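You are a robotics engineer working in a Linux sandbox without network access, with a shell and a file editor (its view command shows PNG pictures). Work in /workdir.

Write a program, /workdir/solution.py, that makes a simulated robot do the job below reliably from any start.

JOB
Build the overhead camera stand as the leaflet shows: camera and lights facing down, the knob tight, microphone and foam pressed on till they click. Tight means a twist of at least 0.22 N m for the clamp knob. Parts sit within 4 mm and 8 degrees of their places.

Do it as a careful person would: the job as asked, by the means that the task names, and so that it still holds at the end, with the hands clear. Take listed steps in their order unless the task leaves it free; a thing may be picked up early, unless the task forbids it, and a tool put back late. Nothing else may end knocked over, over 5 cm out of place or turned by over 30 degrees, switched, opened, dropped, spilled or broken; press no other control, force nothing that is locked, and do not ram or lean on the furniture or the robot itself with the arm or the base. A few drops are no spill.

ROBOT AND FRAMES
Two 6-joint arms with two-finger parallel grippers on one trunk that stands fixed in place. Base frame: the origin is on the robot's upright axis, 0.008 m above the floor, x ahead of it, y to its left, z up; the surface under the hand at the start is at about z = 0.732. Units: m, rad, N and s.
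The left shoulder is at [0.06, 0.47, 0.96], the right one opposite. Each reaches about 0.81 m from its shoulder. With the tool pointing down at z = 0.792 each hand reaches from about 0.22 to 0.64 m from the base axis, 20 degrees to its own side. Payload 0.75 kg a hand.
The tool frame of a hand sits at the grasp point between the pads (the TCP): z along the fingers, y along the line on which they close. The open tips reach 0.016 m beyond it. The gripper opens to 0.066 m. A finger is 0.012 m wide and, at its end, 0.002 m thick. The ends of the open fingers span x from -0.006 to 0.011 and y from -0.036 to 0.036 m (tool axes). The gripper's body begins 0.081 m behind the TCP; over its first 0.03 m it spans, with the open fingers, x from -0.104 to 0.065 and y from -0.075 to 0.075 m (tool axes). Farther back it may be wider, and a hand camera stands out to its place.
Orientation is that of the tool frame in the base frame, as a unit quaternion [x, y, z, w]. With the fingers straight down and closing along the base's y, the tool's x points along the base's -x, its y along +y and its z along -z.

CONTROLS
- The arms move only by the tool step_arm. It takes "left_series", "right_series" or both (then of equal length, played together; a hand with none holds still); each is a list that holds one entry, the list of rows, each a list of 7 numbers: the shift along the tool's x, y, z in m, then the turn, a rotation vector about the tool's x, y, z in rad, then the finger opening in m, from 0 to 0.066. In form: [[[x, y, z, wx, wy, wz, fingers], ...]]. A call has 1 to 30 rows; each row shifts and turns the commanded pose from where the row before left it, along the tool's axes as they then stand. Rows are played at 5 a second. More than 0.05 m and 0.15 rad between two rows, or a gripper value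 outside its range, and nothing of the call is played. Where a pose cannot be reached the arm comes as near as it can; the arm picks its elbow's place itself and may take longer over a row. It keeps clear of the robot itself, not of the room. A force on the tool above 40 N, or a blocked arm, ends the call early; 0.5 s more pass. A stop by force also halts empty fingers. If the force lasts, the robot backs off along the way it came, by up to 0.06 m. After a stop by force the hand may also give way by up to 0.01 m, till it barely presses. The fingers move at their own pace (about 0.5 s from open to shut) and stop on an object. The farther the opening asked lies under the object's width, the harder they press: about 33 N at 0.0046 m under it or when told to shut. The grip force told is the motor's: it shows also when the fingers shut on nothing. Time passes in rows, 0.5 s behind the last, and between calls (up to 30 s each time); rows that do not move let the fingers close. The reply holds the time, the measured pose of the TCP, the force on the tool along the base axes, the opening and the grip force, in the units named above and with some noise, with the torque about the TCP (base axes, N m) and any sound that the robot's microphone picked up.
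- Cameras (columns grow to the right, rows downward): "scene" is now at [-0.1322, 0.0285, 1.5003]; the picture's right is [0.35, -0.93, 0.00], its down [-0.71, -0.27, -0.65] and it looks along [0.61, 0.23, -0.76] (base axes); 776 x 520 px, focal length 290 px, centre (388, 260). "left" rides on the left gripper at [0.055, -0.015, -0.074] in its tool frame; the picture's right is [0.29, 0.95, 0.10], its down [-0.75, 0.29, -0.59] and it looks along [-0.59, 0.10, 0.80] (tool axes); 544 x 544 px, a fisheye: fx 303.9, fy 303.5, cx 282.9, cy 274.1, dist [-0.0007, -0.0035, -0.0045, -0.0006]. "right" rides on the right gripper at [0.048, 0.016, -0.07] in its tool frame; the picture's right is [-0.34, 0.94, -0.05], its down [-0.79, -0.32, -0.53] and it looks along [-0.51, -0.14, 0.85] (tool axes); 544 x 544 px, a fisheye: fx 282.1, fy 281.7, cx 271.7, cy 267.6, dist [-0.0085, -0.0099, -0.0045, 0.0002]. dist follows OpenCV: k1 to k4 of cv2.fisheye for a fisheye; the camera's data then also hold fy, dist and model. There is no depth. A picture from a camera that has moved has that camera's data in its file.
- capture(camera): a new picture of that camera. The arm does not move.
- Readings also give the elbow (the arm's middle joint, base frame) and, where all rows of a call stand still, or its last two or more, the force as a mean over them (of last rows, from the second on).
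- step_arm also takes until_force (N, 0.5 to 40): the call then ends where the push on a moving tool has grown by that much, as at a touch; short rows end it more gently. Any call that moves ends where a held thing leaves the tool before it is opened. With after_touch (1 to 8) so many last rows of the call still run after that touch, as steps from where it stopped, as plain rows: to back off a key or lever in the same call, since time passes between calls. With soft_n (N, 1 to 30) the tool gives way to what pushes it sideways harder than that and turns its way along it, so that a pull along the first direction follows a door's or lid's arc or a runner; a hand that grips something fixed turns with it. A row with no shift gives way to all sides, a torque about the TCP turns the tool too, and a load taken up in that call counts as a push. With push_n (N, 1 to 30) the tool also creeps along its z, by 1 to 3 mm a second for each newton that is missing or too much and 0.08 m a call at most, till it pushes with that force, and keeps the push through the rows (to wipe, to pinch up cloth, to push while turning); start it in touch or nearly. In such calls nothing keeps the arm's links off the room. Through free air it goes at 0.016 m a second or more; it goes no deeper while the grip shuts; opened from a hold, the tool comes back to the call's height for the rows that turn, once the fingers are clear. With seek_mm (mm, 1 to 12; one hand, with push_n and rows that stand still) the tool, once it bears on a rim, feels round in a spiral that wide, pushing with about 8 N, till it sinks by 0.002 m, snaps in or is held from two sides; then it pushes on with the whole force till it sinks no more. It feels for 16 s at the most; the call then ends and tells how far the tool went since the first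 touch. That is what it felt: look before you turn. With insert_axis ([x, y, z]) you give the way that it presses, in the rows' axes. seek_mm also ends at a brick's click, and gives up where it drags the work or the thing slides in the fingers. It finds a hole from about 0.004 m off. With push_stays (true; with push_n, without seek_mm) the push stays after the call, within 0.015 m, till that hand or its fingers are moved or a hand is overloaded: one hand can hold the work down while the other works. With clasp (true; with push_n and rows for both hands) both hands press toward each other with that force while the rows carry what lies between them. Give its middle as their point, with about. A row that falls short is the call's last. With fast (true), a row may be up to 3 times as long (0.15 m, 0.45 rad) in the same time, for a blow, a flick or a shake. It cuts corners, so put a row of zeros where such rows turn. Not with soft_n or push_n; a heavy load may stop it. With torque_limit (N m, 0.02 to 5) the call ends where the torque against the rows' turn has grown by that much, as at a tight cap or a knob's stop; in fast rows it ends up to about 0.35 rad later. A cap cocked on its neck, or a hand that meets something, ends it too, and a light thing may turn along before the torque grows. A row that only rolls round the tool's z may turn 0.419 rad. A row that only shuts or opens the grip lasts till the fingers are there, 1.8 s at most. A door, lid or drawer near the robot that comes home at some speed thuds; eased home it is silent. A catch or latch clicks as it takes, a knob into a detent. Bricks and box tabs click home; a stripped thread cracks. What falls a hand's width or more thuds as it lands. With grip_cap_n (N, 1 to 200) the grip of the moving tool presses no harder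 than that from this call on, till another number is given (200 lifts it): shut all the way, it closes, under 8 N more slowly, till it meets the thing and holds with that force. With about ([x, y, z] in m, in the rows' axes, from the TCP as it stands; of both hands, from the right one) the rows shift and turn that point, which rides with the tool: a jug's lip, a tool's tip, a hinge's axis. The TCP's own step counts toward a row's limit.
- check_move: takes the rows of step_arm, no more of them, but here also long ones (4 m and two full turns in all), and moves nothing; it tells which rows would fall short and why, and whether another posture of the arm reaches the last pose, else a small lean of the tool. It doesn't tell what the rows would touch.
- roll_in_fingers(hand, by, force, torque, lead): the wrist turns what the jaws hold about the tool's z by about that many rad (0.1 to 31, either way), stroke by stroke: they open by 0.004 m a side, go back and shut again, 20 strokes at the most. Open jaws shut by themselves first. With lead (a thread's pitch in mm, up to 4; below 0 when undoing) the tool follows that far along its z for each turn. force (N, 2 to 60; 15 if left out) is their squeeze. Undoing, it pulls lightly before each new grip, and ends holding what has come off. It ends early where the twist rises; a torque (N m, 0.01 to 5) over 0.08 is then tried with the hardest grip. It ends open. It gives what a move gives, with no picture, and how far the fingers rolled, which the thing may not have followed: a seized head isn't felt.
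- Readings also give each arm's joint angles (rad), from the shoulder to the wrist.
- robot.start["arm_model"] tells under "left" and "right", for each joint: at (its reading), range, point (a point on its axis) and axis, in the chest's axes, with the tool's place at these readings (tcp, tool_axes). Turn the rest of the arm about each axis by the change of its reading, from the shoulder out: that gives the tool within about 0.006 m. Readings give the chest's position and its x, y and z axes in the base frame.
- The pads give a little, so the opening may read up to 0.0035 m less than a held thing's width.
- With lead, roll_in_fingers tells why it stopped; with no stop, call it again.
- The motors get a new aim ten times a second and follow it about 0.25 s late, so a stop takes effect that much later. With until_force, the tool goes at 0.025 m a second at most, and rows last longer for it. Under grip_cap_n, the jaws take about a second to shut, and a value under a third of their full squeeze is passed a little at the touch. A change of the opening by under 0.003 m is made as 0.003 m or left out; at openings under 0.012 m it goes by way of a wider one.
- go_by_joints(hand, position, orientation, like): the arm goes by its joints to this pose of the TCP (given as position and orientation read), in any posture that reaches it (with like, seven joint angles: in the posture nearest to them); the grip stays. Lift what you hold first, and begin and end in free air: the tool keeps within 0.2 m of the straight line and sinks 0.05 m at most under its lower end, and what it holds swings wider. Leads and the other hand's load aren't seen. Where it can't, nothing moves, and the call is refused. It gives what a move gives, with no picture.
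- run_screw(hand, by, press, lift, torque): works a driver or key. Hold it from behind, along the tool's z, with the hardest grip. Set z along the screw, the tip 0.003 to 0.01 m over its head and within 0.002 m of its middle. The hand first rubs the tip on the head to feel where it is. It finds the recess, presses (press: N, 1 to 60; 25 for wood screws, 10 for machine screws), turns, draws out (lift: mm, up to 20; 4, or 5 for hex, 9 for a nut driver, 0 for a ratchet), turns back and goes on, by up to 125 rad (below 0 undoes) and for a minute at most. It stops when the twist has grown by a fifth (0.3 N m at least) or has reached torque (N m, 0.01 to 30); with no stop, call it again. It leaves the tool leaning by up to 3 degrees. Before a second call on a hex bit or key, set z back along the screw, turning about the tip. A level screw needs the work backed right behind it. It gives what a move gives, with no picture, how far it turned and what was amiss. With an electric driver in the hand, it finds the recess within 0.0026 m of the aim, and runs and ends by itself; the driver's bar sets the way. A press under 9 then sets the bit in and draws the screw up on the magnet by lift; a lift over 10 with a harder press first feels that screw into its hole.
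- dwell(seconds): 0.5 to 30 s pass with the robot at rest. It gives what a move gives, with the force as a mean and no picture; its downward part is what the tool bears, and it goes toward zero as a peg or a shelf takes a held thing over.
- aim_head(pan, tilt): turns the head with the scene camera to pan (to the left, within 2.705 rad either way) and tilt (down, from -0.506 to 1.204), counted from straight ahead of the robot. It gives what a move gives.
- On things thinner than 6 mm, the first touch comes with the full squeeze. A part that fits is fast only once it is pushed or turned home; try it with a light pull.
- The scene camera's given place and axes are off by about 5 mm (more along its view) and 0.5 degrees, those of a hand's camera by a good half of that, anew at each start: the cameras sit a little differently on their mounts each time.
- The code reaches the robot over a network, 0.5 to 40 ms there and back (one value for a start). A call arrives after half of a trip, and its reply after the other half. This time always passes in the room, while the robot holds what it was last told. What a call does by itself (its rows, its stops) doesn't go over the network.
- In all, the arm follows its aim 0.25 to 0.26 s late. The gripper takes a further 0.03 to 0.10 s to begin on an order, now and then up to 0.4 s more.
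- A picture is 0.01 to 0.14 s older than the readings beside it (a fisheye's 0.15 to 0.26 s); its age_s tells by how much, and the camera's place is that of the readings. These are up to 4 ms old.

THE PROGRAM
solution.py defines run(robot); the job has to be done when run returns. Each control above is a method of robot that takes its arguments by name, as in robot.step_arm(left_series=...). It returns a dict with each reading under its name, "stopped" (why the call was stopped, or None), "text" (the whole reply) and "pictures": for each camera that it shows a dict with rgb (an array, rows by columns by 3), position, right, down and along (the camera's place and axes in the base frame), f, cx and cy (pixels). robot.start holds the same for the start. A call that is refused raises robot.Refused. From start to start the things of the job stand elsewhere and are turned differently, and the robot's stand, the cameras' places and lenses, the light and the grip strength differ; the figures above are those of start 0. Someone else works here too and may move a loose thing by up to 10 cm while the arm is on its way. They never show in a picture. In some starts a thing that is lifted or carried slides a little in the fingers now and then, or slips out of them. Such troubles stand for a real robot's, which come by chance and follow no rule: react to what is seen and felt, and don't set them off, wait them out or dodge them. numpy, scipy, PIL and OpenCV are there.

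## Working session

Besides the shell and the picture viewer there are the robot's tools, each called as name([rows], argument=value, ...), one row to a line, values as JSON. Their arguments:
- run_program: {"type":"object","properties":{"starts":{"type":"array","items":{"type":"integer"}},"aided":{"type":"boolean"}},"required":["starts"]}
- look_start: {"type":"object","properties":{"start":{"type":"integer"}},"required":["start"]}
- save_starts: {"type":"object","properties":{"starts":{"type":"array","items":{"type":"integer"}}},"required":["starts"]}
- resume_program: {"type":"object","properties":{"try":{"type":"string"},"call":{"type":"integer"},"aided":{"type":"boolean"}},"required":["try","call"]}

Start 0 reads:
time_s: 0.0
left_position: [0.401, 0.4498, 1.0308]
left_orientation: [0.001, 1.0, 0.001, -0.009]
left_wrist_force: [-0.7, -0.8, 0.0]
left_ft_torque: [-0.01, 0.0, 0.01]
left_width: 0.066
left_grip_force: 0.2
left_joint angles: [0.059, -0.042, 0.0, 1.719, -0.002, 1.484, 0.058]
left_elbow: [0.107, 0.4671, 1.262]
right_position: [0.3943, -0.6053, 0.9419]
right_orientation: [0.002, 1.0, 0.004, -0.012]
right_wrist_force: [0.0, -0.3, -0.5]
right_ft_torque: [0.0, 0.01, -0.01]
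right_width: 0.066
right_grip_force: 0.0
right_joint angles: [-0.384, 0.094, 0.0, 1.857, -0.002, 1.216, -0.38]
right_elbow: [0.1409, -0.5032, 1.2531]
chest position: [0.0001, 0.0001, 0.9599]
chest axes: [[1.0, -0.0003, 0.0], [0.0003, 1.0, 0.0], [0.0, 0.0, 1.0]]
head pan, tilt: [0.363, 0.86]
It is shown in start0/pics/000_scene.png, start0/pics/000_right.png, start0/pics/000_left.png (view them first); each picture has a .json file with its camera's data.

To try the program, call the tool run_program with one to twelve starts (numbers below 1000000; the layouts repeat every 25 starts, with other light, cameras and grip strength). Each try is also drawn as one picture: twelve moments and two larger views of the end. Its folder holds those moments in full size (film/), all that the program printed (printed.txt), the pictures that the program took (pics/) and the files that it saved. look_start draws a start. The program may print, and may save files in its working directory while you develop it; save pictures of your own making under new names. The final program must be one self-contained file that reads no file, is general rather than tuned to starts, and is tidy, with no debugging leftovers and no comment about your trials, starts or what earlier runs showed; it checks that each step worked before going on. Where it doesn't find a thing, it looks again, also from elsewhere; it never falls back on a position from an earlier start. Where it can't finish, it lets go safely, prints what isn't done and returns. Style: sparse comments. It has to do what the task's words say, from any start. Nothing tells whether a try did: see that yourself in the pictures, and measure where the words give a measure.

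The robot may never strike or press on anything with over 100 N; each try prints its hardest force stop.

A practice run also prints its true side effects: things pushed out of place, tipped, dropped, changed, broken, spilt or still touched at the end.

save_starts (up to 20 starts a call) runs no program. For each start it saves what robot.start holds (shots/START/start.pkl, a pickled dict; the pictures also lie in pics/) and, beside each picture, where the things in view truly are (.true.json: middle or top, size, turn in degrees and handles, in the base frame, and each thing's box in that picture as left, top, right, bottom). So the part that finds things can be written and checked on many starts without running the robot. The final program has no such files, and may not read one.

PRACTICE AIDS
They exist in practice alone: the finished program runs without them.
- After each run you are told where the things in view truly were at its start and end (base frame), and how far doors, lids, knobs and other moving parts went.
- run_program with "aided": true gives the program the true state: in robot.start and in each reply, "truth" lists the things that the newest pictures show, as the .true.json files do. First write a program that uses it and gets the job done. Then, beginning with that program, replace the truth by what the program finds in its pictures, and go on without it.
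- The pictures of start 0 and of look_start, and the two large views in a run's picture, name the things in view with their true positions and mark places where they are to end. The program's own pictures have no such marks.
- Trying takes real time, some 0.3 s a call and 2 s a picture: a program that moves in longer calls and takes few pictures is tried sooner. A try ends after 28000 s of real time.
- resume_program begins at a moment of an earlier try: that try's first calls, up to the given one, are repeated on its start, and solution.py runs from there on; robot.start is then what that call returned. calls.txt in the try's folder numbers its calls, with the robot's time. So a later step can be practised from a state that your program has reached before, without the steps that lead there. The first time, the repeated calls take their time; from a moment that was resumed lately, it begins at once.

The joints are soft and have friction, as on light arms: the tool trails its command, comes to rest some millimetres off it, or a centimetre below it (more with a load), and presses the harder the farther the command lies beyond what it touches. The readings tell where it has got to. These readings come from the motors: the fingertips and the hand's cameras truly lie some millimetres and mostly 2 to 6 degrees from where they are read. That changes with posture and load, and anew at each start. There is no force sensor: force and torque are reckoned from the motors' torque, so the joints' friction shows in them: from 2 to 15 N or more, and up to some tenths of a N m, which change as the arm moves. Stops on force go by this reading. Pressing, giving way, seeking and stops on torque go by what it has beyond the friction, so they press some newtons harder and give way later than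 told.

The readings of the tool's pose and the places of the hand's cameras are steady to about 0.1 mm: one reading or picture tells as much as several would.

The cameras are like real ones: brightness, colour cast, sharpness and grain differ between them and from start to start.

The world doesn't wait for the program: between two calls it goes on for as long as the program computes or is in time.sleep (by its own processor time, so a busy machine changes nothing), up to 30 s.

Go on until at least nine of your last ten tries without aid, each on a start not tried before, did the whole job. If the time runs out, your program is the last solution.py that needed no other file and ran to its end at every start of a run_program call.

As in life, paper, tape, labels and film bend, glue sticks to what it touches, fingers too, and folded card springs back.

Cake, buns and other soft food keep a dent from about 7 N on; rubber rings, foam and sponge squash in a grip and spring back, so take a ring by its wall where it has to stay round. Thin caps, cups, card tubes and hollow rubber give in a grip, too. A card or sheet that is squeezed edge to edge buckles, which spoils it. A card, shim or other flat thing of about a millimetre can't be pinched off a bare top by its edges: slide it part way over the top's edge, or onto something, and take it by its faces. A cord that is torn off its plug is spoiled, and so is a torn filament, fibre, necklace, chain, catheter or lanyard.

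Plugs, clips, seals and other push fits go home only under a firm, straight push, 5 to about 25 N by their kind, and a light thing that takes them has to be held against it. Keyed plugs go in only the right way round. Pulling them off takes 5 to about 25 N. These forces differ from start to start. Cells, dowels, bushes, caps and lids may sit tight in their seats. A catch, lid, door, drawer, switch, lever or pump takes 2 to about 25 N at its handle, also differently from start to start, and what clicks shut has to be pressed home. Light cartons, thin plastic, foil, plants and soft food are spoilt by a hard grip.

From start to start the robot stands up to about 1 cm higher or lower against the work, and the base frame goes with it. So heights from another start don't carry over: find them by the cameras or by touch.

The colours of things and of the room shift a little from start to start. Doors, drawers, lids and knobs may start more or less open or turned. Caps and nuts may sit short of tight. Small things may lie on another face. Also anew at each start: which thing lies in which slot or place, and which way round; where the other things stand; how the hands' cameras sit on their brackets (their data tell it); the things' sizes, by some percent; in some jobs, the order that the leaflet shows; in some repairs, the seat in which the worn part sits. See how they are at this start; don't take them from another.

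```bash
cd /workdir; ls -laR . | head -50; cat start0/pics/*.json; nproc; free -g; python3 -V; pip list 2>/dev/null
```

```text
.:
total 16
drwxr-xr-x  4 agent agent 4096 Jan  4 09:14 .
drwxr-xr-x 22 root  root  4096 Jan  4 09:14 ..
drwxr-xr-x  2 agent agent 4096 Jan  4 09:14 pics
drwxr-xr-x  3 agent agent 4096 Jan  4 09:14 start0

./pics:
total 8
drwxr-xr-x 2 agent agent 4096 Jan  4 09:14 .
drwxr-xr-x 4 agent agent 4096 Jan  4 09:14 ..

./start0:
total 12
drwxr-xr-x 3 agent agent 4096 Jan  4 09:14 .
drwxr-xr-x 4 agent agent 4096 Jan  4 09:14 ..
drwxr-xr-x 2 agent agent 4096 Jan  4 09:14 pics

./start0/pics:
total 1412
drwxr-xr-x 2 agent agent   4096 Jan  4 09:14 .
drwxr-xr-x 3 agent agent   4096 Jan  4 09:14 ..
-rw-r--r-- 1 agent agent    278 Jan  1  1970 000_left.json
-rw-r--r-- 1 agent agent 468117 Jan  1  1970 000_left.png
-rw-r--r-- 1 agent agent    277 Jan  1  1970 000_right.json
-rw-r--r-- 1 agent agent 334444 Jan  1  1970 000_right.png
-rw-r--r-- 1 agent agent    198 Jan  1  1970 000_scene.json
-rw-r--r-- 1 agent agent 618104 Jan  1  1970 000_scene.png
{"position": [0.3481, 0.4343, 1.1058], "right": [-0.2918, 0.9517, -0.0952], "down": [0.7623, 0.2916, 0.5778], "along": [0.5777, 0.0961, -0.8106], "f": 303.9, "cx": 282.9, "cy": 274.1, "fy": 303.5, "dist": [-0.0007, -0.0035, -0.0045, -0.0006], "model": "fisheye", "age_s": 0.168}{"position": [0.3472, -0.5888, 1.0132], "right": [0.3496, 0.9356, 0.0485], "down": [0.7999, -0.3251, 0.5044], "along": [0.4878, -0.1376, -0.862], "f": 282.1, "cx": 271.7, "cy": 267.6, "fy": 281.7, "dist": [-0.0085, -0.0099, -0.0045, 0.0002], "model": "fisheye", "age_s": 0.194}{"position": [-0.1322, 0.0285, 1.5003], "right": [0.355, -0.9348, 0.0], "down": [-0.7092, -0.2693, -0.6516], "along": [0.6091, 0.2313, -0.7586], "f": 289.9, "cx": 388.0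, "cy": 260.0, "age_s": 0.096}2
               total        used        free      shared  buff/cache   available
Mem:               3           0           3           0           0           3
Swap:              0           0           0
Python 3.13.15
```

View /workdir/start0/pics/000_scene.png

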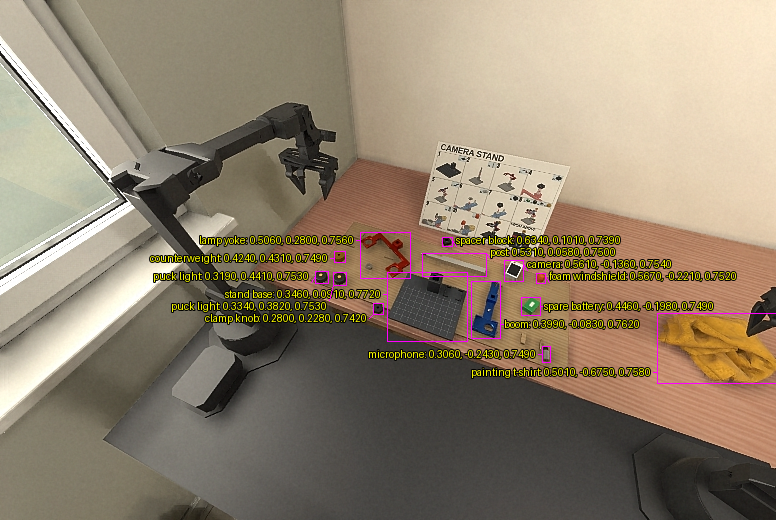

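View /workdir/start0/pics/000_right.png

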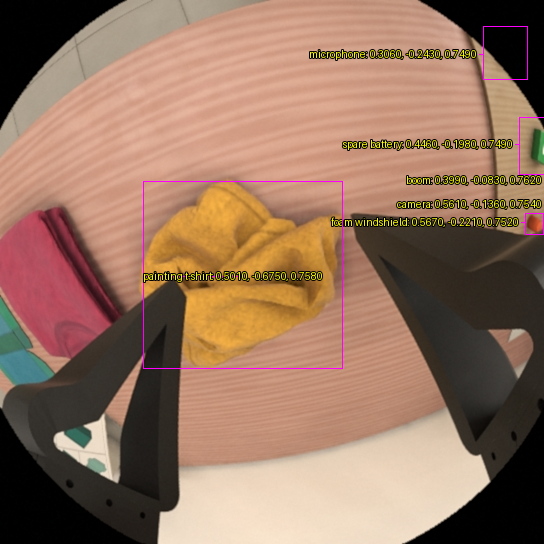

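View /workdir/start0/pics/000_left.png

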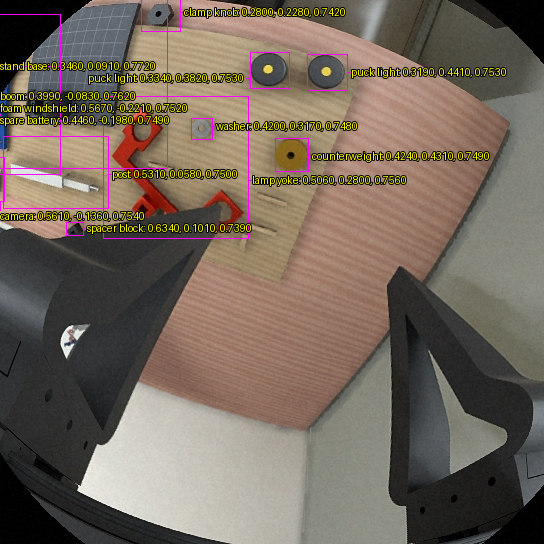

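save_starts(starts=[0,1,2,3,4,5,6,7,8,9,10,11,12,13,14])

```text
shots/0: start.pkl, pics/000_scene.true.json, pics/000_right.true.json, pics/000_left.true.json
shots/1: start.pkl, pics/000_scene.true.json, pics/000_right.true.json, pics/000_left.true.json
shots/2: start.pkl, pics/000_scene.true.json, pics/000_right.true.json, pics/000_left.true.json
shots/3: start.pkl, pics/000_scene.true.json, pics/000_right.true.json, pics/000_left.true.json
shots/4: start.pkl, pics/000_scene.true.json, pics/000_right.true.json, pics/000_left.true.json
shots/5: start.pkl, pics/000_scene.true.json, pics/000_right.true.json, pics/000_left.true.json
shots/6: start.pkl, pics/000_scene.true.json, pics/000_right.true.json, pics/000_left.true.json
shots/7: start.pkl, pics/000_scene.true.json, pics/000_right.true.json, pics/000_left.true.json
shots/8: start.pkl, pics/000_scene.true.json, pics/000_right.true.json, pics/000_left.true.json
shots/9: start.pkl, pics/000_scene.true.json, pics/000_right.true.json, pics/000_left.true.json
shots/10: start.pkl, pics/000_scene.true.json, pics/000_right.true.json, pics/000_left.true.json
shots/11: start.pkl, pics/000_scene.true.json, pics/000_right.true.json, pics/000_left.true.json
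shots/12: start.pkl, pics/000_scene.true.json, pics/000_right.true.json, pics/000_left.true.json
shots/13: start.pkl, pics/000_scene.true.json, pics/000_right.true.json, pics/000_left.true.json
shots/14: start.pkl, pics/000_scene.true.json, pics/000_right.true.json, pics/000_left.true.json
```

look_start(start=1)

```text
time_s: 0.0
left_position: [0.4101, 0.2832, 1.008]
left_orientation: [0.002, 1.0, 0.005, -0.01]
left_wrist_force: [-0.4, 0.2, -0.3]
left_ft_torque: [-0.04, 0.02, 0.01]
left_width: 0.0659
left_grip_force: 0.0
left_joint angles: [0.49, 0.15, 0.0, 1.555, 0.0, 1.459, 0.485]
left_elbow: [0.1521, 0.4212, 1.2479]
right_position: [0.2792, -0.0719, 1.0609]
right_orientation: [-0.003, 1.0, -0.009, -0.007]
right_wrist_force: [-0.3, -0.8, 0.4]
right_ft_torque: [-0.02, 0.0, -0.01]
right_width: 0.0659
right_grip_force: 0.0
right_joint angles: [1.066, 0.363, 0.0, 1.072, 0.003, 1.733, 1.059]
right_elbow: [0.138, -0.3279, 1.219]
chest position: [-0.0, -0.0, 0.9601]
chest axes: [[1.0, -0.0004, 0.0], [0.0004, 1.0, 0.0], [0.0, 0.0, 1.0]]
head pan, tilt: [0.192, 0.997]
pictures: runs/002_start1/pics/000_scene.png, runs/002_start1/pics/000_right.png, runs/002_start1/pics/000_left.png
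```

```bash
cd /workdir; cat shots/0/pics/000_scene.true.json; echo; python3 -c "
import pickle
s=pickle.load(open('shots/0/start.pkl','rb'))
for k,v in s.items():
    if k!='pictures': print(k,':',v)
print({k:{a:(b if a!='rgb' else b.shape) for a,b in v.items()} for k,v in s['pictures'].items()})
"; python3 -c "
import cv2,scipy,numpy,PIL;print(cv2.__version__,scipy.__version__,numpy.__version__,PIL.__version__)"; ls /usr/local/lib/python3.13/site-packages; which gcc g++ cc
```

```text
{"time_s": 0.0, "things": [{"name": "stand base", "centre": [0.346, 0.091, 0.772], "size": [0.195, 0.176, 0.066], "yaw": -92.0, "tilt": 1, "foot_top_z": [0.737, 0.807], "box": [387, 272, 467, 341]}, {"name": "post", "centre": [0.531, 0.058, 0.75], "size": [0.02, 0.02, 0.218], "yaw": -45.0, "tilt": 90, "foot_top_z": [0.74, 0.759], "box": [422, 253, 486, 276]}, {"name": "lamp yoke", "centre": [0.506, 0.28, 0.756], "size": [0.199, 0.108, 0.021], "yaw": -124.0, "tilt": 3, "foot_top_z": [0.74, 0.773], "box": [360, 232, 410, 278]}, {"name": "spacer block", "centre": [0.634, 0.101, 0.739], "size": [0.027, 0.027, 0.014], "yaw": -54.0, "tilt": 0, "foot_top_z": [0.732, 0.746], "box": [442, 237, 452, 246]}, {"name": "boom", "centre": [0.399, -0.083, 0.762], "size": [0.064, 0.189, 0.031], "yaw": -93.0, "tilt": 0, "foot_top_z": [0.747, 0.778], "box": [471, 281, 500, 338]}, {"name": "washer", "centre": [0.42, 0.317, 0.748], "size": [0.023, 0.023, 0.003], "yaw": -105.0, "tilt": 0, "foot_top_z": [0.747, 0.75]}, {"name": "counterweight", "centre": [0.424, 0.431, 0.749], "size": [0.037, 0.037, 0.018], "yaw": -122.0, "tilt": 0, "foot_top_z": [0.74, 0.757], "box": [334, 251, 345, 262]}, {"name": "camera", "centre": [0.561, -0.136, 0.754], "size": [0.057, 0.039, 0.03], "yaw": -13.0, "tilt": 13, "foot_top_z":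 [0.733, 0.775], "box": [504, 260, 523, 281]}, {"name": "puck light", "centre": [0.334, 0.382, 0.753], "size": [0.039, 0.039, 0.027], "yaw": -172.0, "tilt": 0, "foot_top_z": [0.74, 0.767], "box": [333, 272, 346, 285]}, {"name": "puck light", "centre": [0.319, 0.441, 0.753], "size": [0.039, 0.039, 0.027], "yaw": 180.0, "tilt": 0, "foot_top_z": [0.74, 0.767], "box": [315, 271, 328, 283]}, {"name": "spare battery", "centre": [0.446, -0.198, 0.749], "size": [0.049, 0.031, 0.018], "yaw": -25.0, "tilt": 0, "foot_top_z": [0.74, 0.757], "box": [521, 297, 540, 315]}, {"name": "clamp knob", "centre": [0.28, 0.228, 0.742], "size": [0.033, 0.033, 0.02], "yaw": 5.0, "tilt": 0, "foot_top_z": [0.732, 0.752], "box": [373, 303, 383, 314]}, {"name": "microphone", "centre": [0.306, -0.243, 0.749], "size": [0.018, 0.018, 0.038], "yaw": 2.0, "tilt": 91, "foot_top_z": [0.74, 0.757], "box": [542, 346, 550, 362]}, {"name": "foam windshield", "centre": [0.567, -0.221, 0.752], "size": [0.023, 0.023, 0.024], "yaw": 4.0, "tilt": 0, "foot_top_z": [0.74, 0.764], "box": [536, 273, 545, 283]}, {"name": "painting t-shirt", "centre": [0.501, -0.675, 0.758], "corners": [[0.391, -0.636, 0.737], [0.435, -0.751, 0.763], [0.595, -0.77, 0.739], [0.539, -0.567, 0.74]], "top_z": 0.805, "own_corners": [[0.518, -0.684, 0.733], [0.486, -0.624, 0.733], [0.466, -0.587, 0.737], [0.564, -0.751, 0.733]], "lies_open": 0.24, "neck": [0.505, -0.56, 0.733], "box": [657, 313, 776, 383]}]}
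stopped : None
text : time_s: 0.0
left_position: [0.401, 0.4498, 1.0308]
left_orientation: [0.001, 1.0, 0.001, -0.009]
left_wrist_force: [-0.7, -0.8, 0.0]
left_ft_torque: [-0.01, 0.0, 0.01]
left_width: 0.066
left_grip_force: 0.2
left_joint angles: [0.059, -0.042, 0.0, 1.719, -0.002, 1.484, 0.058]
left_elbow: [0.107, 0.4671, 1.262]
right_position: [0.3943, -0.6053, 0.9419]
right_orientation: [0.002, 1.0, 0.004, -0.012]
right_wrist_force: [0.0, -0.3, -0.5]
right_ft_torque: [0.0, 0.01, -0.01]
right_width: 0.066
right_grip_force: 0.0
right_joint angles: [-0.384, 0.094, 0.0, 1.857, -0.002, 1.216, -0.38]
right_elbow: [0.1409, -0.5032, 1.2531]
chest position: [0.0001, 0.0001, 0.9599]
chest axes: [[1.0, -0.0003, 0.0], [0.0003, 1.0, 0.0], [0.0, 0.0, 1.0]]
head pan, tilt: [0.363, 0.86]
time_s : 0.0
left_position : [0.401, 0.4498, 1.0308]
left_orientation : [0.001, 1.0, 0.001, -0.009]
left_wrist_force : [-0.7, -0.8, 0.0]
left_ft_torque : [-0.01, 0.0, 0.01]
left_width : 0.066
left_grip_force : 0.2
left_joint angles : [0.059, -0.042, 0.0, 1.719, -0.002, 1.484, 0.058]
left_elbow : [0.107, 0.4671, 1.262]
right_position : [0.3943, -0.6053, 0.9419]
right_orientation : [0.002, 1.0, 0.004, -0.012]
right_wrist_force : [0.0, -0.3, -0.5]
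right_ft_torque : [0.0, 0.01, -0.01]
right_width : 0.066
right_grip_force : 0.0
right_joint angles : [-0.384, 0.094, 0.0, 1.857, -0.002, 1.216, -0.38]
right_elbow : [0.1409, -0.5032, 1.2531]
chest position : [0.0001, 0.0001, 0.9599]
chest axes : [[1.0, -0.0003, 0.0], [0.0003, 1.0, 0.0], [0.0, 0.0, 1.0]]
head pan, tilt : [0.363, 0.86]
arm_model : {'left': {'at': [0.05952, -0.04241, 0.0, 1.71915, -0.0014, 1.48318, 0.0576], 'range': [[-3.05433, 3.05433], [-1.81514, 1.22173], [0.0, 0.0], [0.03491, 3.10669], [-3.05433, 3.05433], [-1.8326, 2.19911], [-3.05433, 3.05433]], 'point': [[0.06, 0.47, -0.048], [0.06, 0.47, 0.0], [0.06, 0.47, 0.0], [0.1067, 0.4672, 0.3023], [0.3052, 0.4554, 0.2811], [0.4045, 0.4495, 0.2705], [0.4026, 0.4497, 0.1658]], 'axis': [[0.0, 0.0, -1.0], [0.0595, 0.9982, 0.0], [0.0, 0.0, 0.0], [0.0595, 0.9982, 0.0], [-0.9926, 0.0591, 0.1058], [0.0596, 0.9982, 0.0014], [0.0182, -0.0025, 0.9998]], 'slides': [False, False, False, False, False, False, False], 'tcp': [0.4009, 0.45, 0.0708], 'tool_axes': [[-0.9998, 0.0011, 0.0175], [0.0012, 1.0, 0.0025], [-0.0175, 0.0025, -0.9998]]}, 'right': {'at': [-0.38362, 0.09477, 0.0, 1.85686, -0.00105, 1.21737, -0.38066], 'range': [[-3.05433, 3.05433], [-1.81514, 1.22173], [0.0, 0.0], [0.03491, 3.10669], [-3.05433, 3.05433], [-1.8326, 2.19911], [-3.05433, 3.05433]], 'point': [[0.06, -0.47, -0.0481], [0.06, -0.47, 0.0], [0.06, -0.47, 0.0], [0.1413, -0.5028, 0.293], [0.3135, -0.5723, 0.2187], [0.3996, -0.6071, 0.1815], [0.3969, -0.6061, 0.0768]], 'axis': [[0.0, 0.0, 1.0], [0.3743, 0.9273, 0.0], [0.0, 0.0, 0.0], [0.3743, 0.9273, 0.0], [0.8609, -0.3475, -0.3716], [0.3739, 0.9275, -0.001], [-0.0257, 0.0093, -0.9996]], 'slides': [False, False, False, False, False, False, False], 'tcp': [0.3945, -0.6052, -0.0182], 'tool_axes': [[-0.9997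, 0.0033, 0.0249], [0.0035, 1.0, 0.0092], [-0.0249, 0.0093, -0.9996]]}}
{'scene': {'position': array([-0.1322,  0.0285,  1.5003]), 'right': array([ 0.355 , -0.9348,  0.    ]), 'down': array([-0.7092, -0.2693, -0.6516]), 'along': array([ 0.6091,  0.2313, -0.7586]), 'f': 289.9, 'cx': 388.0, 'cy': 260.0, 'age_s': 0.096, 'rgb': (520, 776, 3)}, 'right': {'position': array([ 0.3472, -0.5888,  1.0132]), 'right': array([0.3496, 0.9356, 0.0485]), 'down': array([ 0.7999, -0.3251,  0.5044]), 'along': array([ 0.4878, -0.1376, -0.862 ]), 'f': 282.1, 'cx': 271.7, 'cy': 267.6, 'fy': 281.7, 'dist': array([-0.0085, -0.0099, -0.0045,  0.0002]), 'model': 'fisheye', 'age_s': 0.194, 'rgb': (544, 544, 3)}, 'left': {'position': array([0.3481, 0.4343, 1.1058]), 'right': array([-0.2918,  0.9517, -0.0952]), 'down': array([0.7623, 0.2916, 0.5778]), 'along': array([ 0.5777,  0.0961, -0.8106]), 'f': 303.9, 'cx': 282.9, 'cy': 274.1, 'fy': 303.5, 'dist': array([-0.0007, -0.0035, -0.0045, -0.0006]), 'model': 'fisheye', 'age_s': 0.168, 'rgb': (544, 544, 3)}}
which: no gcc in (/usr/local/sbin:/usr/local/bin:/usr/sbin:/usr/bin:/sbin:/bin)
which: no g++ in (/usr/local/sbin:/usr/local/bin:/usr/sbin:/usr/bin:/sbin:/bin)
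which: no cc in (/usr/local/sbin:/usr/local/bin:/usr/sbin:/usr/bin:/sbin:/bin)
```

View /workdir/runs/002_start1/pics/000_scene.png

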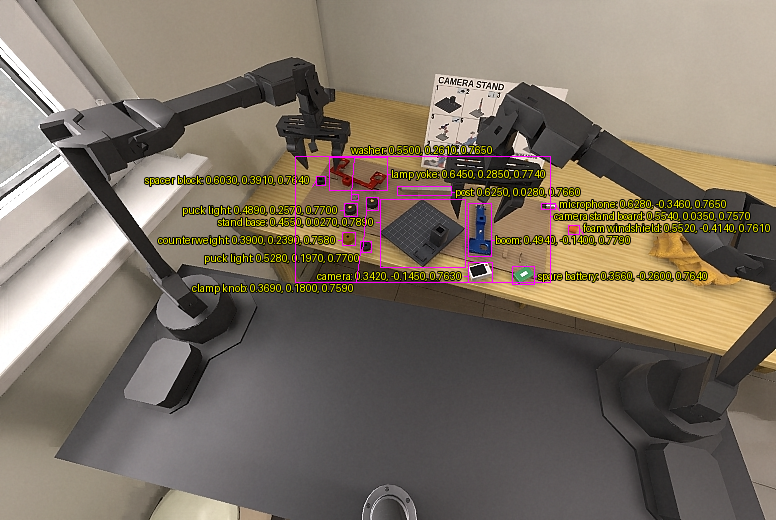

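save_starts(starts=[15,16,17,18,19,20,21,22,23,24])

```text
shots/15: start.pkl, pics/000_scene.true.json, pics/000_right.true.json, pics/000_left.true.json
shots/16: start.pkl, pics/000_scene.true.json, pics/000_right.true.json, pics/000_left.true.json
shots/17: start.pkl, pics/000_scene.true.json, pics/000_right.true.json, pics/000_left.true.json
shots/18: start.pkl, pics/000_scene.true.json, pics/000_right.true.json, pics/000_left.true.json
shots/19: start.pkl, pics/000_scene.true.json, pics/000_right.true.json, pics/000_left.true.json
shots/20: start.pkl, pics/000_scene.true.json, pics/000_right.true.json, pics/000_left.true.json
shots/21: start.pkl, pics/000_scene.true.json, pics/000_right.true.json, pics/000_left.true.json
shots/22: start.pkl, pics/000_scene.true.json, pics/000_right.true.json, pics/000_left.true.json
shots/23: start.pkl, pics/000_scene.true.json, pics/000_right.true.json, pics/000_left.true.json
shots/24: start.pkl, pics/000_scene.true.json, pics/000_right.true.json, pics/000_left.true.json
```

```bash
cd /workdir; mkdir -p tmp; python3 -c "
import pickle,cv2,numpy as np
s=pickle.load(open('shots/0/start.pkl','rb'))
im=s['pictures']['scene']['rgb'][130:380,300:590]
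cv2.imwrite('tmp/a.png',cv2.resize(im[...,::-1],None,fx=5,fy=5,interpolation=cv2.INTER_CUBIC))
"
python3 - <<'E'
import json
for i in range(15):
    t=json.load(open(f'/workdir/shots/{i}/pics/000_scene.true.json'))
    print('---',i)
    for x in t['things']:
        print('  ',x['name'],x['centre'],x.get('size'),x.get('yaw'),x.get('tilt'),x.get('foot_top_z'))
E
```

```text
--- 0
   stand base [0.346, 0.091, 0.772] [0.195, 0.176, 0.066] -92.0 1 [0.737, 0.807]
   post [0.531, 0.058, 0.75] [0.02, 0.02, 0.218] -45.0 90 [0.74, 0.759]
   lamp yoke [0.506, 0.28, 0.756] [0.199, 0.108, 0.021] -124.0 3 [0.74, 0.773]
   spacer block [0.634, 0.101, 0.739] [0.027, 0.027, 0.014] -54.0 0 [0.732, 0.746]
   boom [0.399, -0.083, 0.762] [0.064, 0.189, 0.031] -93.0 0 [0.747, 0.778]
   washer [0.42, 0.317, 0.748] [0.023, 0.023, 0.003] -105.0 0 [0.747, 0.75]
   counterweight [0.424, 0.431, 0.749] [0.037, 0.037, 0.018] -122.0 0 [0.74, 0.757]
   camera [0.561, -0.136, 0.754] [0.057, 0.039, 0.03] -13.0 13 [0.733, 0.775]
   puck light [0.334, 0.382, 0.753] [0.039, 0.039, 0.027] -172.0 0 [0.74, 0.767]
   puck light [0.319, 0.441, 0.753] [0.039, 0.039, 0.027] 180.0 0 [0.74, 0.767]
   spare battery [0.446, -0.198, 0.749] [0.049, 0.031, 0.018] -25.0 0 [0.74, 0.757]
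   clamp knob [0.28, 0.228, 0.742] [0.033, 0.033, 0.02] 5.0 0 [0.732, 0.752]
   microphone [0.306, -0.243, 0.749] [0.018, 0.018, 0.038] 2.0 91 [0.74, 0.757]
   foam windshield [0.567, -0.221, 0.752] [0.023, 0.023, 0.024] 4.0 0 [0.74, 0.764]
   painting t-shirt [0.501, -0.675, 0.758] None None None None
--- 1
   stand base [0.455, 0.027, 0.789] [0.189, 0.17, 0.064] 146.0 0 [0.757, 0.821]
   post [0.625, 0.028, 0.766] [0.019, 0.019, 0.211] -36.0 90 [0.757, 0.776]
   lamp yoke [0.645, 0.285, 0.774] [0.193, 0.105, 0.021] 71.0 0 [0.764, 0.784]
   spacer block [0.603, 0.391, 0.764] [0.026, 0.026, 0.013] -67.0 0 [0.757, 0.77]
   boom [0.494, -0.14, 0.779] [0.062, 0.183, 0.03] -89.0 0 [0.764, 0.794]
   washer [0.55, 0.261, 0.765] [0.023, 0.023, 0.003] 79.0 0 [0.764, 0.766]
   counterweight [0.39, 0.239, 0.758] [0.036, 0.036, 0.017] 79.0 0 [0.749, 0.766]
   camera [0.342, -0.145, 0.763] [0.055, 0.038, 0.029] -68.0 13 [0.743, 0.783]
   puck light [0.528, 0.197, 0.77] [0.038, 0.038, 0.026] 54.0 0 [0.757, 0.783]
   puck light [0.489, 0.257, 0.77] [0.038, 0.038, 0.026] 109.0 0 [0.757, 0.783]
   spare battery [0.356, -0.26, 0.764] [0.047, 0.03, 0.017] -50.0 14 [0.749, 0.779]
   clamp knob [0.369, 0.18, 0.759] [0.032, 0.032, 0.019] -30.0 0 [0.749, 0.768]
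   microphone [0.628, -0.346, 0.765] [0.017, 0.017, 0.037] 105.0 91 [0.757, 0.774]
   foam windshield [0.552, -0.414, 0.761] [0.023, 0.023, 0.024] 165.0 90 [0.748, 0.774]
   camera stand board [0.554, 0.035, 0.757] [0.756, 0.302, 0.016] -98.0 0 [0.749, 0.765]
--- 2
   stand base [0.43, 0.05, 0.79] [0.193, 0.173, 0.065] -96.0 0 [0.757, 0.823]
   post [0.574, 0.066, 0.767] [0.019, 0.019, 0.215] 59.0 90 [0.757, 0.776]
   lamp yoke [0.552, 0.285, 0.772] [0.196, 0.107, 0.021] 120.0 6 [0.755, 0.79]
   spacer block [0.375, 0.3, 0.764] [0.027, 0.027, 0.013] 179.0 0 [0.757, 0.771]
   boom [0.372, -0.092, 0.78] [0.064, 0.187, 0.031] -80.0 9 [0.749, 0.811]
   washer [0.416, 0.297, 0.765] [0.023, 0.023, 0.003] 124.0 0 [0.764, 0.767]
   counterweight [0.367, 0.229, 0.766] [0.037, 0.037, 0.017] 82.0 0 [0.757, 0.775]
   camera [0.6, -0.163, 0.771] [0.056, 0.039, 0.03] -173.0 13 [0.751, 0.792]
   puck light [0.347, 0.379, 0.771] [0.039, 0.039, 0.027] 118.0 0 [0.757, 0.784]
   puck light [0.287, 0.064, 0.763] [0.039, 0.039, 0.027] -178.0 0 [0.749, 0.776]
   spare battery [0.341, -0.223, 0.766] [0.048, 0.031, 0.017] 83.0 0 [0.757, 0.775]
   clamp knob [0.309, 0.427, 0.767] [0.033, 0.033, 0.019] 147.0 0 [0.757, 0.776]
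   microphone [0.425, -0.292, 0.766] [0.017, 0.017, 0.038] -87.0 91 [0.757, 0.775]
   foam windshield [0.51, -0.129, 0.769] [0.023, 0.023, 0.024] -72.0 0 [0.757, 0.781]
   camera stand board [0.469, 0.076, 0.758] [0.77, 0.308, 0.016] -86.0 0 [0.749, 0.766]
--- 3
   stand base [0.479, -0.037, 0.777] [0.192, 0.172, 0.065] -105.0 0 [0.745, 0.81]
   post [0.648, -0.077, 0.754] [0.019, 0.019, 0.214] -54.0 90 [0.745, 0.764]
   lamp yoke [0.701, 0.269, 0.757] [0.195, 0.106, 0.021] -28.0 3 [0.741, 0.774]
   spacer block [0.619, 0.157, 0.751] [0.027, 0.027, 0.013] 158.0 0 [0.745, 0.758]
   boom [0.388, -0.376, 0.76] [0.063, 0.186, 0.031] -151.0 0 [0.745, 0.775]
   washer [0.536, 0.183, 0.753] [0.023, 0.023, 0.003] 81.0 0 [0.751, 0.754]
   counterweight [0.42, 0.138, 0.753] [0.036, 0.036, 0.017] 60.0 0 [0.745, 0.762]
   camera [0.628, -0.301, 0.759] [0.056, 0.038, 0.03] 36.0 13 [0.738, 0.779]
   puck light [0.512, 0.336, 0.758] [0.038, 0.038, 0.027] -109.0 0 [0.745, 0.772]
   puck light [0.429, 0.194, 0.758] [0.038, 0.038, 0.027] -179.0 0 [0.745, 0.772]
   spare battery [0.348, -0.23, 0.751] [0.048, 0.031, 0.017] -160.0 10 [0.737, 0.764]
   clamp knob [0.525, 0.11, 0.754] [0.033, 0.033, 0.019] -147.0 0 [0.745, 0.764]
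   microphone [0.446, -0.175, 0.753] [0.017, 0.017, 0.037] -59.0 91 [0.745, 0.762]
   foam windshield [0.518, -0.405, 0.757] [0.023, 0.023, 0.024] 112.0 0 [0.745, 0.769]
   camera stand board [0.543, -0.042, 0.745] [0.766, 0.306, 0.016] -97.0 0 [0.737, 0.753]
--- 4
   stand base [0.429, 0.036, 0.78] [0.196, 0.176, 0.067] -91.0 0 [0.747, 0.814]
   post [0.574, 0.014, 0.757] [0.02, 0.02, 0.218] -47.0 90 [0.747, 0.767]
   lamp yoke [0.635, 0.35, 0.762] [0.2, 0.109, 0.022] 15.0 7 [0.739, 0.784]
   spacer block [0.545, 0.238, 0.754] [0.027, 0.027, 0.014] -108.0 0 [0.747, 0.761]
   boom [0.471, -0.128, 0.767] [0.065, 0.19, 0.031] -83.0 3 [0.747, 0.787]
   washer [0.451, 0.268, 0.755] [0.023, 0.023, 0.003] 97.0 0 [0.754, 0.757]
   counterweight [0.453, 0.446, 0.752] [0.037, 0.037, 0.018] -79.0 13 [0.738, 0.766]
   camera [0.382, -0.323, 0.761] [0.057, 0.039, 0.03] -19.0 13 [0.74, 0.782]
   puck light [0.318, 0.287, 0.757] [0.039, 0.039, 0.027] 48.0 20 [0.734, 0.779]
   puck light [0.382, 0.249, 0.761] [0.039, 0.039, 0.027] -155.0 0 [0.747, 0.775]
   spare battery [0.486, -0.309, 0.756] [0.049, 0.031, 0.018] -5.0 0 [0.747, 0.765]
   clamp knob [0.516, 0.178, 0.757] [0.033, 0.033, 0.02] 24.0 0 [0.747, 0.767]
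   microphone [0.489, -0.187, 0.756] [0.018, 0.018, 0.038] 133.0 90 [0.746, 0.766]
   foam windshield [0.621, -0.186, 0.759] [0.023, 0.023, 0.024] -92.0 0 [0.747, 0.772]
   camera stand board [0.483, 0.035, 0.748] [0.783, 0.313, 0.017] -91.0 0 [0.739, 0.756]
--- 5
   stand base [0.49, 0.02, 0.782] [0.185, 0.166, 0.063] -95.0 0 [0.75, 0.813]
   post [0.639, 0.001, 0.76] [0.018, 0.018, 0.206] 76.0 90 [0.75, 0.769]
   lamp yoke [0.638, 0.307, 0.766] [0.189, 0.103, 0.02] -38.0 6 [0.75, 0.781]
   spacer block [0.376, 0.183, 0.749] [0.026, 0.026, 0.013] -9.0 0 [0.743, 0.756]
   boom [0.476, -0.124, 0.769] [0.061, 0.179, 0.03] 70.0 3 [0.75, 0.788]
   washer [0.527, 0.236, 0.758] [0.022, 0.022, 0.003] 102.0 0 [0.757, 0.76]
   counterweight [0.504, 0.154, 0.759] [0.035, 0.035, 0.017] -2.0 0 [0.75, 0.767]
   camera [0.586, -0.228, 0.764] [0.054, 0.037, 0.029] 120.0 12 [0.744, 0.784]
   puck light [0.363, 0.091, 0.756] [0.037, 0.037, 0.026] -23.0 0 [0.743, 0.769]
   puck light [0.391, 0.341, 0.756] [0.037, 0.037, 0.026] 149.0 0 [0.743, 0.769]
   spare battery [0.345, -0.233, 0.755] [0.046, 0.03, 0.017] 5.0 9 [0.743, 0.767]
   clamp knob [0.455, 0.227, 0.76] [0.031, 0.031, 0.018] 50.0 0 [0.75, 0.769]
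   microphone [0.528, -0.351, 0.758] [0.017, 0.017, 0.036] -140.0 91 [0.749, 0.768]
   foam windshield [0.477, -0.259, 0.762] [0.022, 0.022, 0.023] -39.0 0 [0.75, 0.773]
   camera stand board [0.54, 0.016, 0.751] [0.74, 0.296, 0.016] -95.0 0 [0.743, 0.759]
--- 6
   stand base [0.503, 0.039, 0.785] [0.188, 0.169, 0.064] -86.0 0 [0.753, 0.817]
   post [0.647, 0.061, 0.762] [0.019, 0.019, 0.21] -65.0 90 [0.753, 0.772]
   lamp yoke [0.612, 0.367, 0.768] [0.192, 0.104, 0.021] 117.0 3 [0.752, 0.783]
   spacer block [0.466, 0.193, 0.76] [0.026, 0.026, 0.013] 120.0 0 [0.753, 0.766]
   boom [0.483, -0.141, 0.773] [0.062, 0.183, 0.03] -80.0 3 [0.753, 0.793]
   washer [0.507, 0.266, 0.761] [0.023, 0.023, 0.003] -114.0 0 [0.76, 0.762]
   counterweight [0.368, 0.171, 0.754] [0.036, 0.036, 0.017] -80.0 0 [0.745, 0.762]
   camera [0.507, -0.291, 0.767] [0.055, 0.038, 0.029] -176.0 13 [0.747, 0.787]
   puck light [0.424, 0.409, 0.766] [0.038, 0.038, 0.026] 18.0 0 [0.753, 0.779]
   puck light [0.41, 0.361, 0.766] [0.038, 0.038, 0.026] -111.0 0 [0.753, 0.779]
   spare battery [0.695, -0.128, 0.761] [0.047, 0.03, 0.017] 61.0 0 [0.753, 0.77]
   clamp knob [0.602, 0.161, 0.762] [0.032, 0.032, 0.019] -30.0 0 [0.753, 0.772]
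   microphone [0.558, -0.347, 0.754] [0.017, 0.017, 0.037] -45.0 91 [0.744, 0.764]
   foam windshield [0.627, -0.17, 0.765] [0.023, 0.023, 0.024] -139.0 0 [0.753, 0.777]
   camera stand board [0.544, 0.048, 0.753] [0.753, 0.301, 0.016] -89.0 0 [0.745, 0.761]
   camera stand leaflet [0.836, 0.14, 0.879] [0.422, 0.193, 0.266] -85.0 0 [0.745, 1.012]
--- 7
   stand base [0.4, 0.119, 0.777] [0.19, 0.171, 0.065] -149.0 0 [0.744, 0.809]
   post [0.578, 0.11, 0.754] [0.019, 0.019, 0.212] -63.0 90 [0.744, 0.763]
   lamp yoke [0.508, 0.451, 0.76] [0.194, 0.105, 0.021] 111.0 4 [0.744, 0.776]
   spacer block [0.628, 0.393, 0.744] [0.027, 0.027, 0.013] -159.0 0 [0.737, 0.75]
   boom [0.448, -0.048, 0.766] [0.063, 0.184, 0.03] -88.0 0 [0.751, 0.782]
   washer [0.423, 0.336, 0.753] [0.023, 0.023, 0.003] -116.0 0 [0.751, 0.754]
   counterweight [0.64, 0.162, 0.749] [0.036, 0.036, 0.017] -82.0 13 [0.737, 0.762]
   camera [0.501, -0.288, 0.751] [0.055, 0.038, 0.029] 40.0 13 [0.73, 0.771]
   puck light [0.383, 0.417, 0.758] [0.038, 0.038, 0.027] -128.0 0 [0.744, 0.771]
   puck light [0.6, 0.302, 0.758] [0.038, 0.038, 0.027] 11.0 0 [0.744, 0.771]
   spare battery [0.617, -0.117, 0.753] [0.047, 0.03, 0.017] -35.0 0 [0.744, 0.762]
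   clamp knob [0.361, 0.276, 0.754] [0.032, 0.032, 0.019] -129.0 0 [0.744, 0.763]
   microphone [0.309, -0.088, 0.745] [0.017, 0.017, 0.037] 146.0 91 [0.737, 0.754]
   foam windshield [0.36, -0.15, 0.756] [0.023, 0.023, 0.024] -11.0 0 [0.744, 0.768]
   camera stand board [0.474, 0.116, 0.745] [0.76, 0.304, 0.016] -86.0 0 [0.737, 0.753]
--- 8
   stand base [0.426, 0.14, 0.772] [0.198, 0.178, 0.067] -88.0 0 [0.738, 0.806]
   post [0.591, 0.125, 0.748] [0.02, 0.02, 0.221] -52.0 90 [0.738, 0.758]
   lamp yoke [0.561, 0.33, 0.755] [0.202, 0.11, 0.022] 168.0 6 [0.738, 0.771]
   spacer block [0.303, 0.08, 0.737] [0.028, 0.028, 0.014] -154.0 0 [0.73, 0.744]
   boom [0.466, -0.058, 0.761] [0.065, 0.192, 0.032] -88.0 0 [0.745, 0.777]
   washer [0.439, 0.354, 0.747] [0.024, 0.024, 0.003] -94.0 0 [0.745, 0.748]
   counterweight [0.305, 0.32, 0.744] [0.038, 0.038, 0.018] -71.0 15 [0.729, 0.759]
   camera [0.501, -0.21, 0.753] [0.057, 0.04, 0.031] 180.0 13 [0.732, 0.774]
   puck light [0.345, 0.386, 0.752] [0.04, 0.04, 0.028] 130.0 0 [0.738, 0.766]
   puck light [0.282, 0.463, 0.75] [0.04, 0.04, 0.028] -92.0 94 [0.722, 0.777]
   spare battery [0.555, -0.256, 0.747] [0.05, 0.032, 0.018] 57.0 0 [0.738, 0.756]
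   clamp knob [0.423, 0.484, 0.748] [0.034, 0.034, 0.02] -72.0 0 [0.738, 0.758]
   microphone [0.402, -0.106, 0.747] [0.018, 0.018, 0.039] 13.0 90 [0.738, 0.756]
   foam windshield [0.34, -0.212, 0.751] [0.024, 0.024, 0.025] -44.0 0 [0.738, 0.763]
   camera stand board [0.483, 0.121, 0.739] [0.792, 0.317, 0.017] -88.0 0 [0.73, 0.747]
   camera stand leaflet [0.783, 0.026, 0.856] [0.396, 0.182, 0.25] -90.0 0 [0.73, 0.981]
--- 9
   stand base [0.469, 0.001, 0.788] [0.188, 0.169, 0.064] -96.0 0 [0.756, 0.82]
   post [0.614, -0.022, 0.766] [0.019, 0.019, 0.21] -69.0 90 [0.756, 0.775]
   lamp yoke [0.615, 0.206, 0.773] [0.192, 0.104, 0.021] -88.0 0 [0.763, 0.783]
   spacer block [0.437, 0.207, 0.763] [0.026, 0.026, 0.013] 87.0 0 [0.756, 0.769]
   boom [0.568, -0.178, 0.777] [0.062, 0.182, 0.03] 87.0 4 [0.756, 0.799]
   washer [0.512, 0.22, 0.764] [0.023, 0.023, 0.003] 81.0 0 [0.763, 0.766]
   counterweight [0.375, 0.274, 0.757] [0.036, 0.036, 0.017] -19.0 0 [0.749, 0.766]
   camera [0.423, -0.193, 0.771] [0.055, 0.038, 0.029] -49.0 0 [0.756, 0.785]
   puck light [0.423, 0.418, 0.762] [0.038, 0.038, 0.026] -9.0 0 [0.749, 0.775]
   puck light [0.376, 0.211, 0.762] [0.038, 0.038, 0.026] 174.0 0 [0.749, 0.775]
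   spare battery [0.445, -0.303, 0.765] [0.047, 0.03, 0.017] -167.0 0 [0.756, 0.773]
   clamp knob [0.477, 0.389, 0.758] [0.032, 0.032, 0.019] 59.0 0 [0.749, 0.767]
   microphone [0.346, -0.048, 0.757] [0.017, 0.017, 0.037] -19.0 91 [0.748, 0.766]
   foam windshield [0.574, -0.368, 0.768] [0.023, 0.023, 0.023] -174.0 0 [0.756, 0.78]
   camera stand board [0.521, -0.004, 0.757] [0.752, 0.301, 0.016] -96.0 0 [0.749, 0.765]
--- 10
   stand base [0.432, -0.025, 0.781] [0.189, 0.17, 0.064] -175.0 0 [0.749, 0.814]
   post [0.592, -0.024, 0.759] [0.019, 0.019, 0.211] -39.0 90 [0.749, 0.768]
   lamp yoke [0.658, 0.292, 0.763] [0.193, 0.105, 0.021] -178.0 6 [0.742, 0.784]
   spacer block [0.476, 0.293, 0.756] [0.027, 0.027, 0.013] -101.0 0 [0.749, 0.762]
   boom [0.484, -0.269, 0.768] [0.062, 0.184, 0.03] 139.0 3 [0.748, 0.787]
   washer [0.477, 0.194, 0.757] [0.023, 0.023, 0.003] -58.0 0 [0.756, 0.759]
   counterweight [0.404, 0.281, 0.758] [0.036, 0.036, 0.017] 119.0 0 [0.749, 0.766]
   camera [0.408, -0.39, 0.763] [0.055, 0.038, 0.029] 42.0 13 [0.742, 0.784]
   puck light [0.312, 0.141, 0.755] [0.038, 0.038, 0.027] -123.0 0 [0.742, 0.768]
   puck light [0.331, 0.36, 0.755] [0.038, 0.038, 0.027] -3.0 0 [0.742, 0.768]
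   spare battery [0.623, -0.289, 0.758] [0.047, 0.03, 0.017] 58.0 0 [0.749, 0.766]
   clamp knob [0.631, 0.079, 0.759] [0.032, 0.032, 0.019] -120.0 0 [0.749, 0.768]
   microphone [0.401, -0.242, 0.758] [0.017, 0.017, 0.037] -174.0 91 [0.748, 0.767]
   foam windshield [0.63, -0.182, 0.761] [0.023, 0.023, 0.024] -73.0 0 [0.749, 0.773]
   camera stand board [0.504, -0.029, 0.75] [0.758, 0.303, 0.016] -92.0 0 [0.742, 0.758]
--- 11
   stand base [0.403, -0.009, 0.785] [0.199, 0.179, 0.068] -97.0 0 [0.752, 0.819]
   post [0.542, -0.04, 0.762] [0.02, 0.02, 0.221] -67.0 90 [0.752, 0.772]
   lamp yoke [0.56, 0.24, 0.77] [0.203, 0.11, 0.022] -94.0 0 [0.759, 0.781]
   spacer block [0.444, -0.149, 0.759] [0.028, 0.028, 0.014] 159.0 0 [0.752, 0.766]
   boom [0.37, -0.388, 0.768] [0.066, 0.193, 0.032] -89.0 0 [0.752, 0.784]
   washer [0.439, 0.216, 0.76] [0.024, 0.024, 0.003] 61.0 0 [0.759, 0.762]
   counterweight [0.374, 0.169, 0.761] [0.038, 0.038, 0.018] -130.0 0 [0.752, 0.77]
   camera [0.566, -0.228, 0.766] [0.058, 0.04, 0.031] -35.0 13 [0.745, 0.787]
   puck light [0.649, 0.248, 0.762] [0.04, 0.04, 0.028] 64.0 22 [0.739, 0.784]
   puck light [0.446, 0.311, 0.766] [0.04, 0.04, 0.028] 141.0 0 [0.752, 0.78]
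   spare battery [0.59, -0.319, 0.761] [0.05, 0.032, 0.018] -26.0 0 [0.752, 0.77]
   clamp knob [0.297, 0.14, 0.757] [0.034, 0.034, 0.02] -86.0 47 [0.734, 0.78]
   microphone [0.404, -0.151, 0.761] [0.018, 0.018, 0.039] 83.0 91 [0.751, 0.77]
   foam windshield [0.265, -0.135, 0.756] [0.024, 0.024, 0.025] -93.0 90 [0.742, 0.769]
   camera stand board [0.46, -0.022, 0.752] [0.795, 0.318, 0.017] -94.0 0 [0.744, 0.761]
--- 12
   stand base [0.38, 0.112, 0.778] [0.193, 0.174, 0.066] -94.0 0 [0.746, 0.811]
   post [0.526, 0.078, 0.755] [0.019, 0.019, 0.215] -54.0 90 [0.746, 0.765]
   lamp yoke [0.499, 0.38, 0.763] [0.197, 0.107, 0.021] 77.0 0 [0.752, 0.774]
   spacer block [0.406, 0.254, 0.752] [0.027, 0.027, 0.014] 73.0 0 [0.746, 0.759]
   boom [0.332, -0.238, 0.767] [0.064, 0.187, 0.031] -8.0 7 [0.74, 0.795]
   washer [0.389, 0.326, 0.754] [0.023, 0.023, 0.003] -106.0 0 [0.752, 0.755]
   counterweight [0.324, 0.327, 0.754] [0.037, 0.037, 0.017] -37.0 0 [0.746, 0.763]
   camera [0.559, -0.12, 0.76] [0.056, 0.039, 0.03] 71.0 13 [0.739, 0.78]
   puck light [0.253, 0.44, 0.755] [0.039, 0.039, 0.027] -141.0 22 [0.733, 0.778]
   puck light [0.351, 0.457, 0.759] [0.039, 0.039, 0.027] 137.0 0 [0.746, 0.773]
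   spare battery [0.425, -0.073, 0.754] [0.048, 0.031, 0.017] 103.0 0 [0.746, 0.763]
   clamp knob [0.366, 0.392, 0.755] [0.033, 0.033, 0.019] 63.0 0 [0.746, 0.765]
   microphone [0.501, -0.125, 0.754] [0.017, 0.017, 0.038] -123.0 90 [0.744, 0.764]
   foam windshield [0.457, -0.348, 0.75] [0.023, 0.023, 0.024] -148.0 0 [0.738, 0.762]
   painting t-shirt [0.554, -0.705, 0.764] None None None None
--- 13
   stand base [0.373, -0.02, 0.773] [0.198, 0.178, 0.067] -97.0 0 [0.74, 0.807]
   post [0.553, -0.032, 0.75] [0.02, 0.02, 0.221] 41.0 90 [0.74, 0.76]
   lamp yoke [0.652, 0.304, 0.752] [0.202, 0.11, 0.022] 97.0 8 [0.732, 0.772]
   spacer block [0.37, 0.237, 0.747] [0.028, 0.028, 0.014] 161.0 0 [0.74, 0.754]
   boom [0.416, -0.168, 0.762] [0.065, 0.192, 0.032] -84.0 0 [0.747, 0.778]
   washer [0.448, 0.228, 0.748] [0.024, 0.024, 0.003] -113.0 0 [0.747, 0.75]
   counterweight [0.307, 0.13, 0.746] [0.038, 0.038, 0.018] -102.0 19 [0.731, 0.762]
   camera [0.445, -0.318, 0.754] [0.057, 0.04, 0.031] -160.0 13 [0.733, 0.775]
   puck light [0.415, 0.432, 0.751] [0.04, 0.04, 0.028] -33.0 94 [0.727, 0.775]
   puck light [0.586, 0.144, 0.754] [0.04, 0.04, 0.028] -93.0 0 [0.74, 0.767]
   spare battery [0.544, -0.279, 0.749] [0.05, 0.032, 0.018] -134.0 0 [0.74, 0.758]
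   clamp knob [0.5, 0.022, 0.75] [0.034, 0.034, 0.02] -28.0 0 [0.74, 0.76]
   microphone [0.396, -0.237, 0.749] [0.018, 0.018, 0.039] 21.0 91 [0.739, 0.758]
   foam windshield [0.324, -0.353, 0.752] [0.024, 0.024, 0.025] 132.0 0 [0.74, 0.764]
   camera stand board [0.46, -0.004, 0.74] [0.793, 0.317, 0.017] -96.0 0 [0.732, 0.749]
--- 14
   stand base [0.417, 0.077, 0.79] [0.195, 0.176, 0.066] -82.0 0 [0.757, 0.823]
   post [0.564, 0.078, 0.767] [0.02, 0.02, 0.218] -77.0 90 [0.757, 0.777]
   lamp yoke [0.578, 0.361, 0.773] [0.199, 0.108, 0.021] -32.0 4 [0.756, 0.79]
   spacer block [0.389, 0.323, 0.764] [0.027, 0.027, 0.014] -106.0 0 [0.757, 0.771]
   boom [0.388, -0.095, 0.778] [0.064, 0.189, 0.031] -85.0 3 [0.757, 0.798]
   washer [0.432, 0.29, 0.765] [0.023, 0.023, 0.003] 102.0 0 [0.764, 0.767]
   counterweight [0.278, 0.124, 0.758] [0.037, 0.037, 0.018] 26.0 0 [0.749, 0.767]
   camera [0.401, -0.257, 0.771] [0.057, 0.039, 0.03] 9.0 12 [0.75, 0.792]
   puck light [0.357, 0.207, 0.771] [0.039, 0.039, 0.027] 99.0 0 [0.757, 0.784]
   puck light [0.28, 0.424, 0.768] [0.039, 0.039, 0.027] 97.0 94 [0.74, 0.797]
   spare battery [0.569, -0.248, 0.766] [0.049, 0.031, 0.018] 24.0 0 [0.757, 0.775]
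   clamp knob [0.618, 0.197, 0.767] [0.033, 0.033, 0.02] -141.0 0 [0.757, 0.777]
   microphone [0.494, -0.314, 0.766] [0.018, 0.018, 0.038] 121.0 90 [0.755, 0.776]
   foam windshield [0.596, 0.019, 0.769] [0.023, 0.023, 0.024] 13.0 0 [0.757, 0.781]
   camera stand board [0.461, 0.061, 0.757] [0.781, 0.312, 0.017] -91.0 0 [0.749, 0.766]
```

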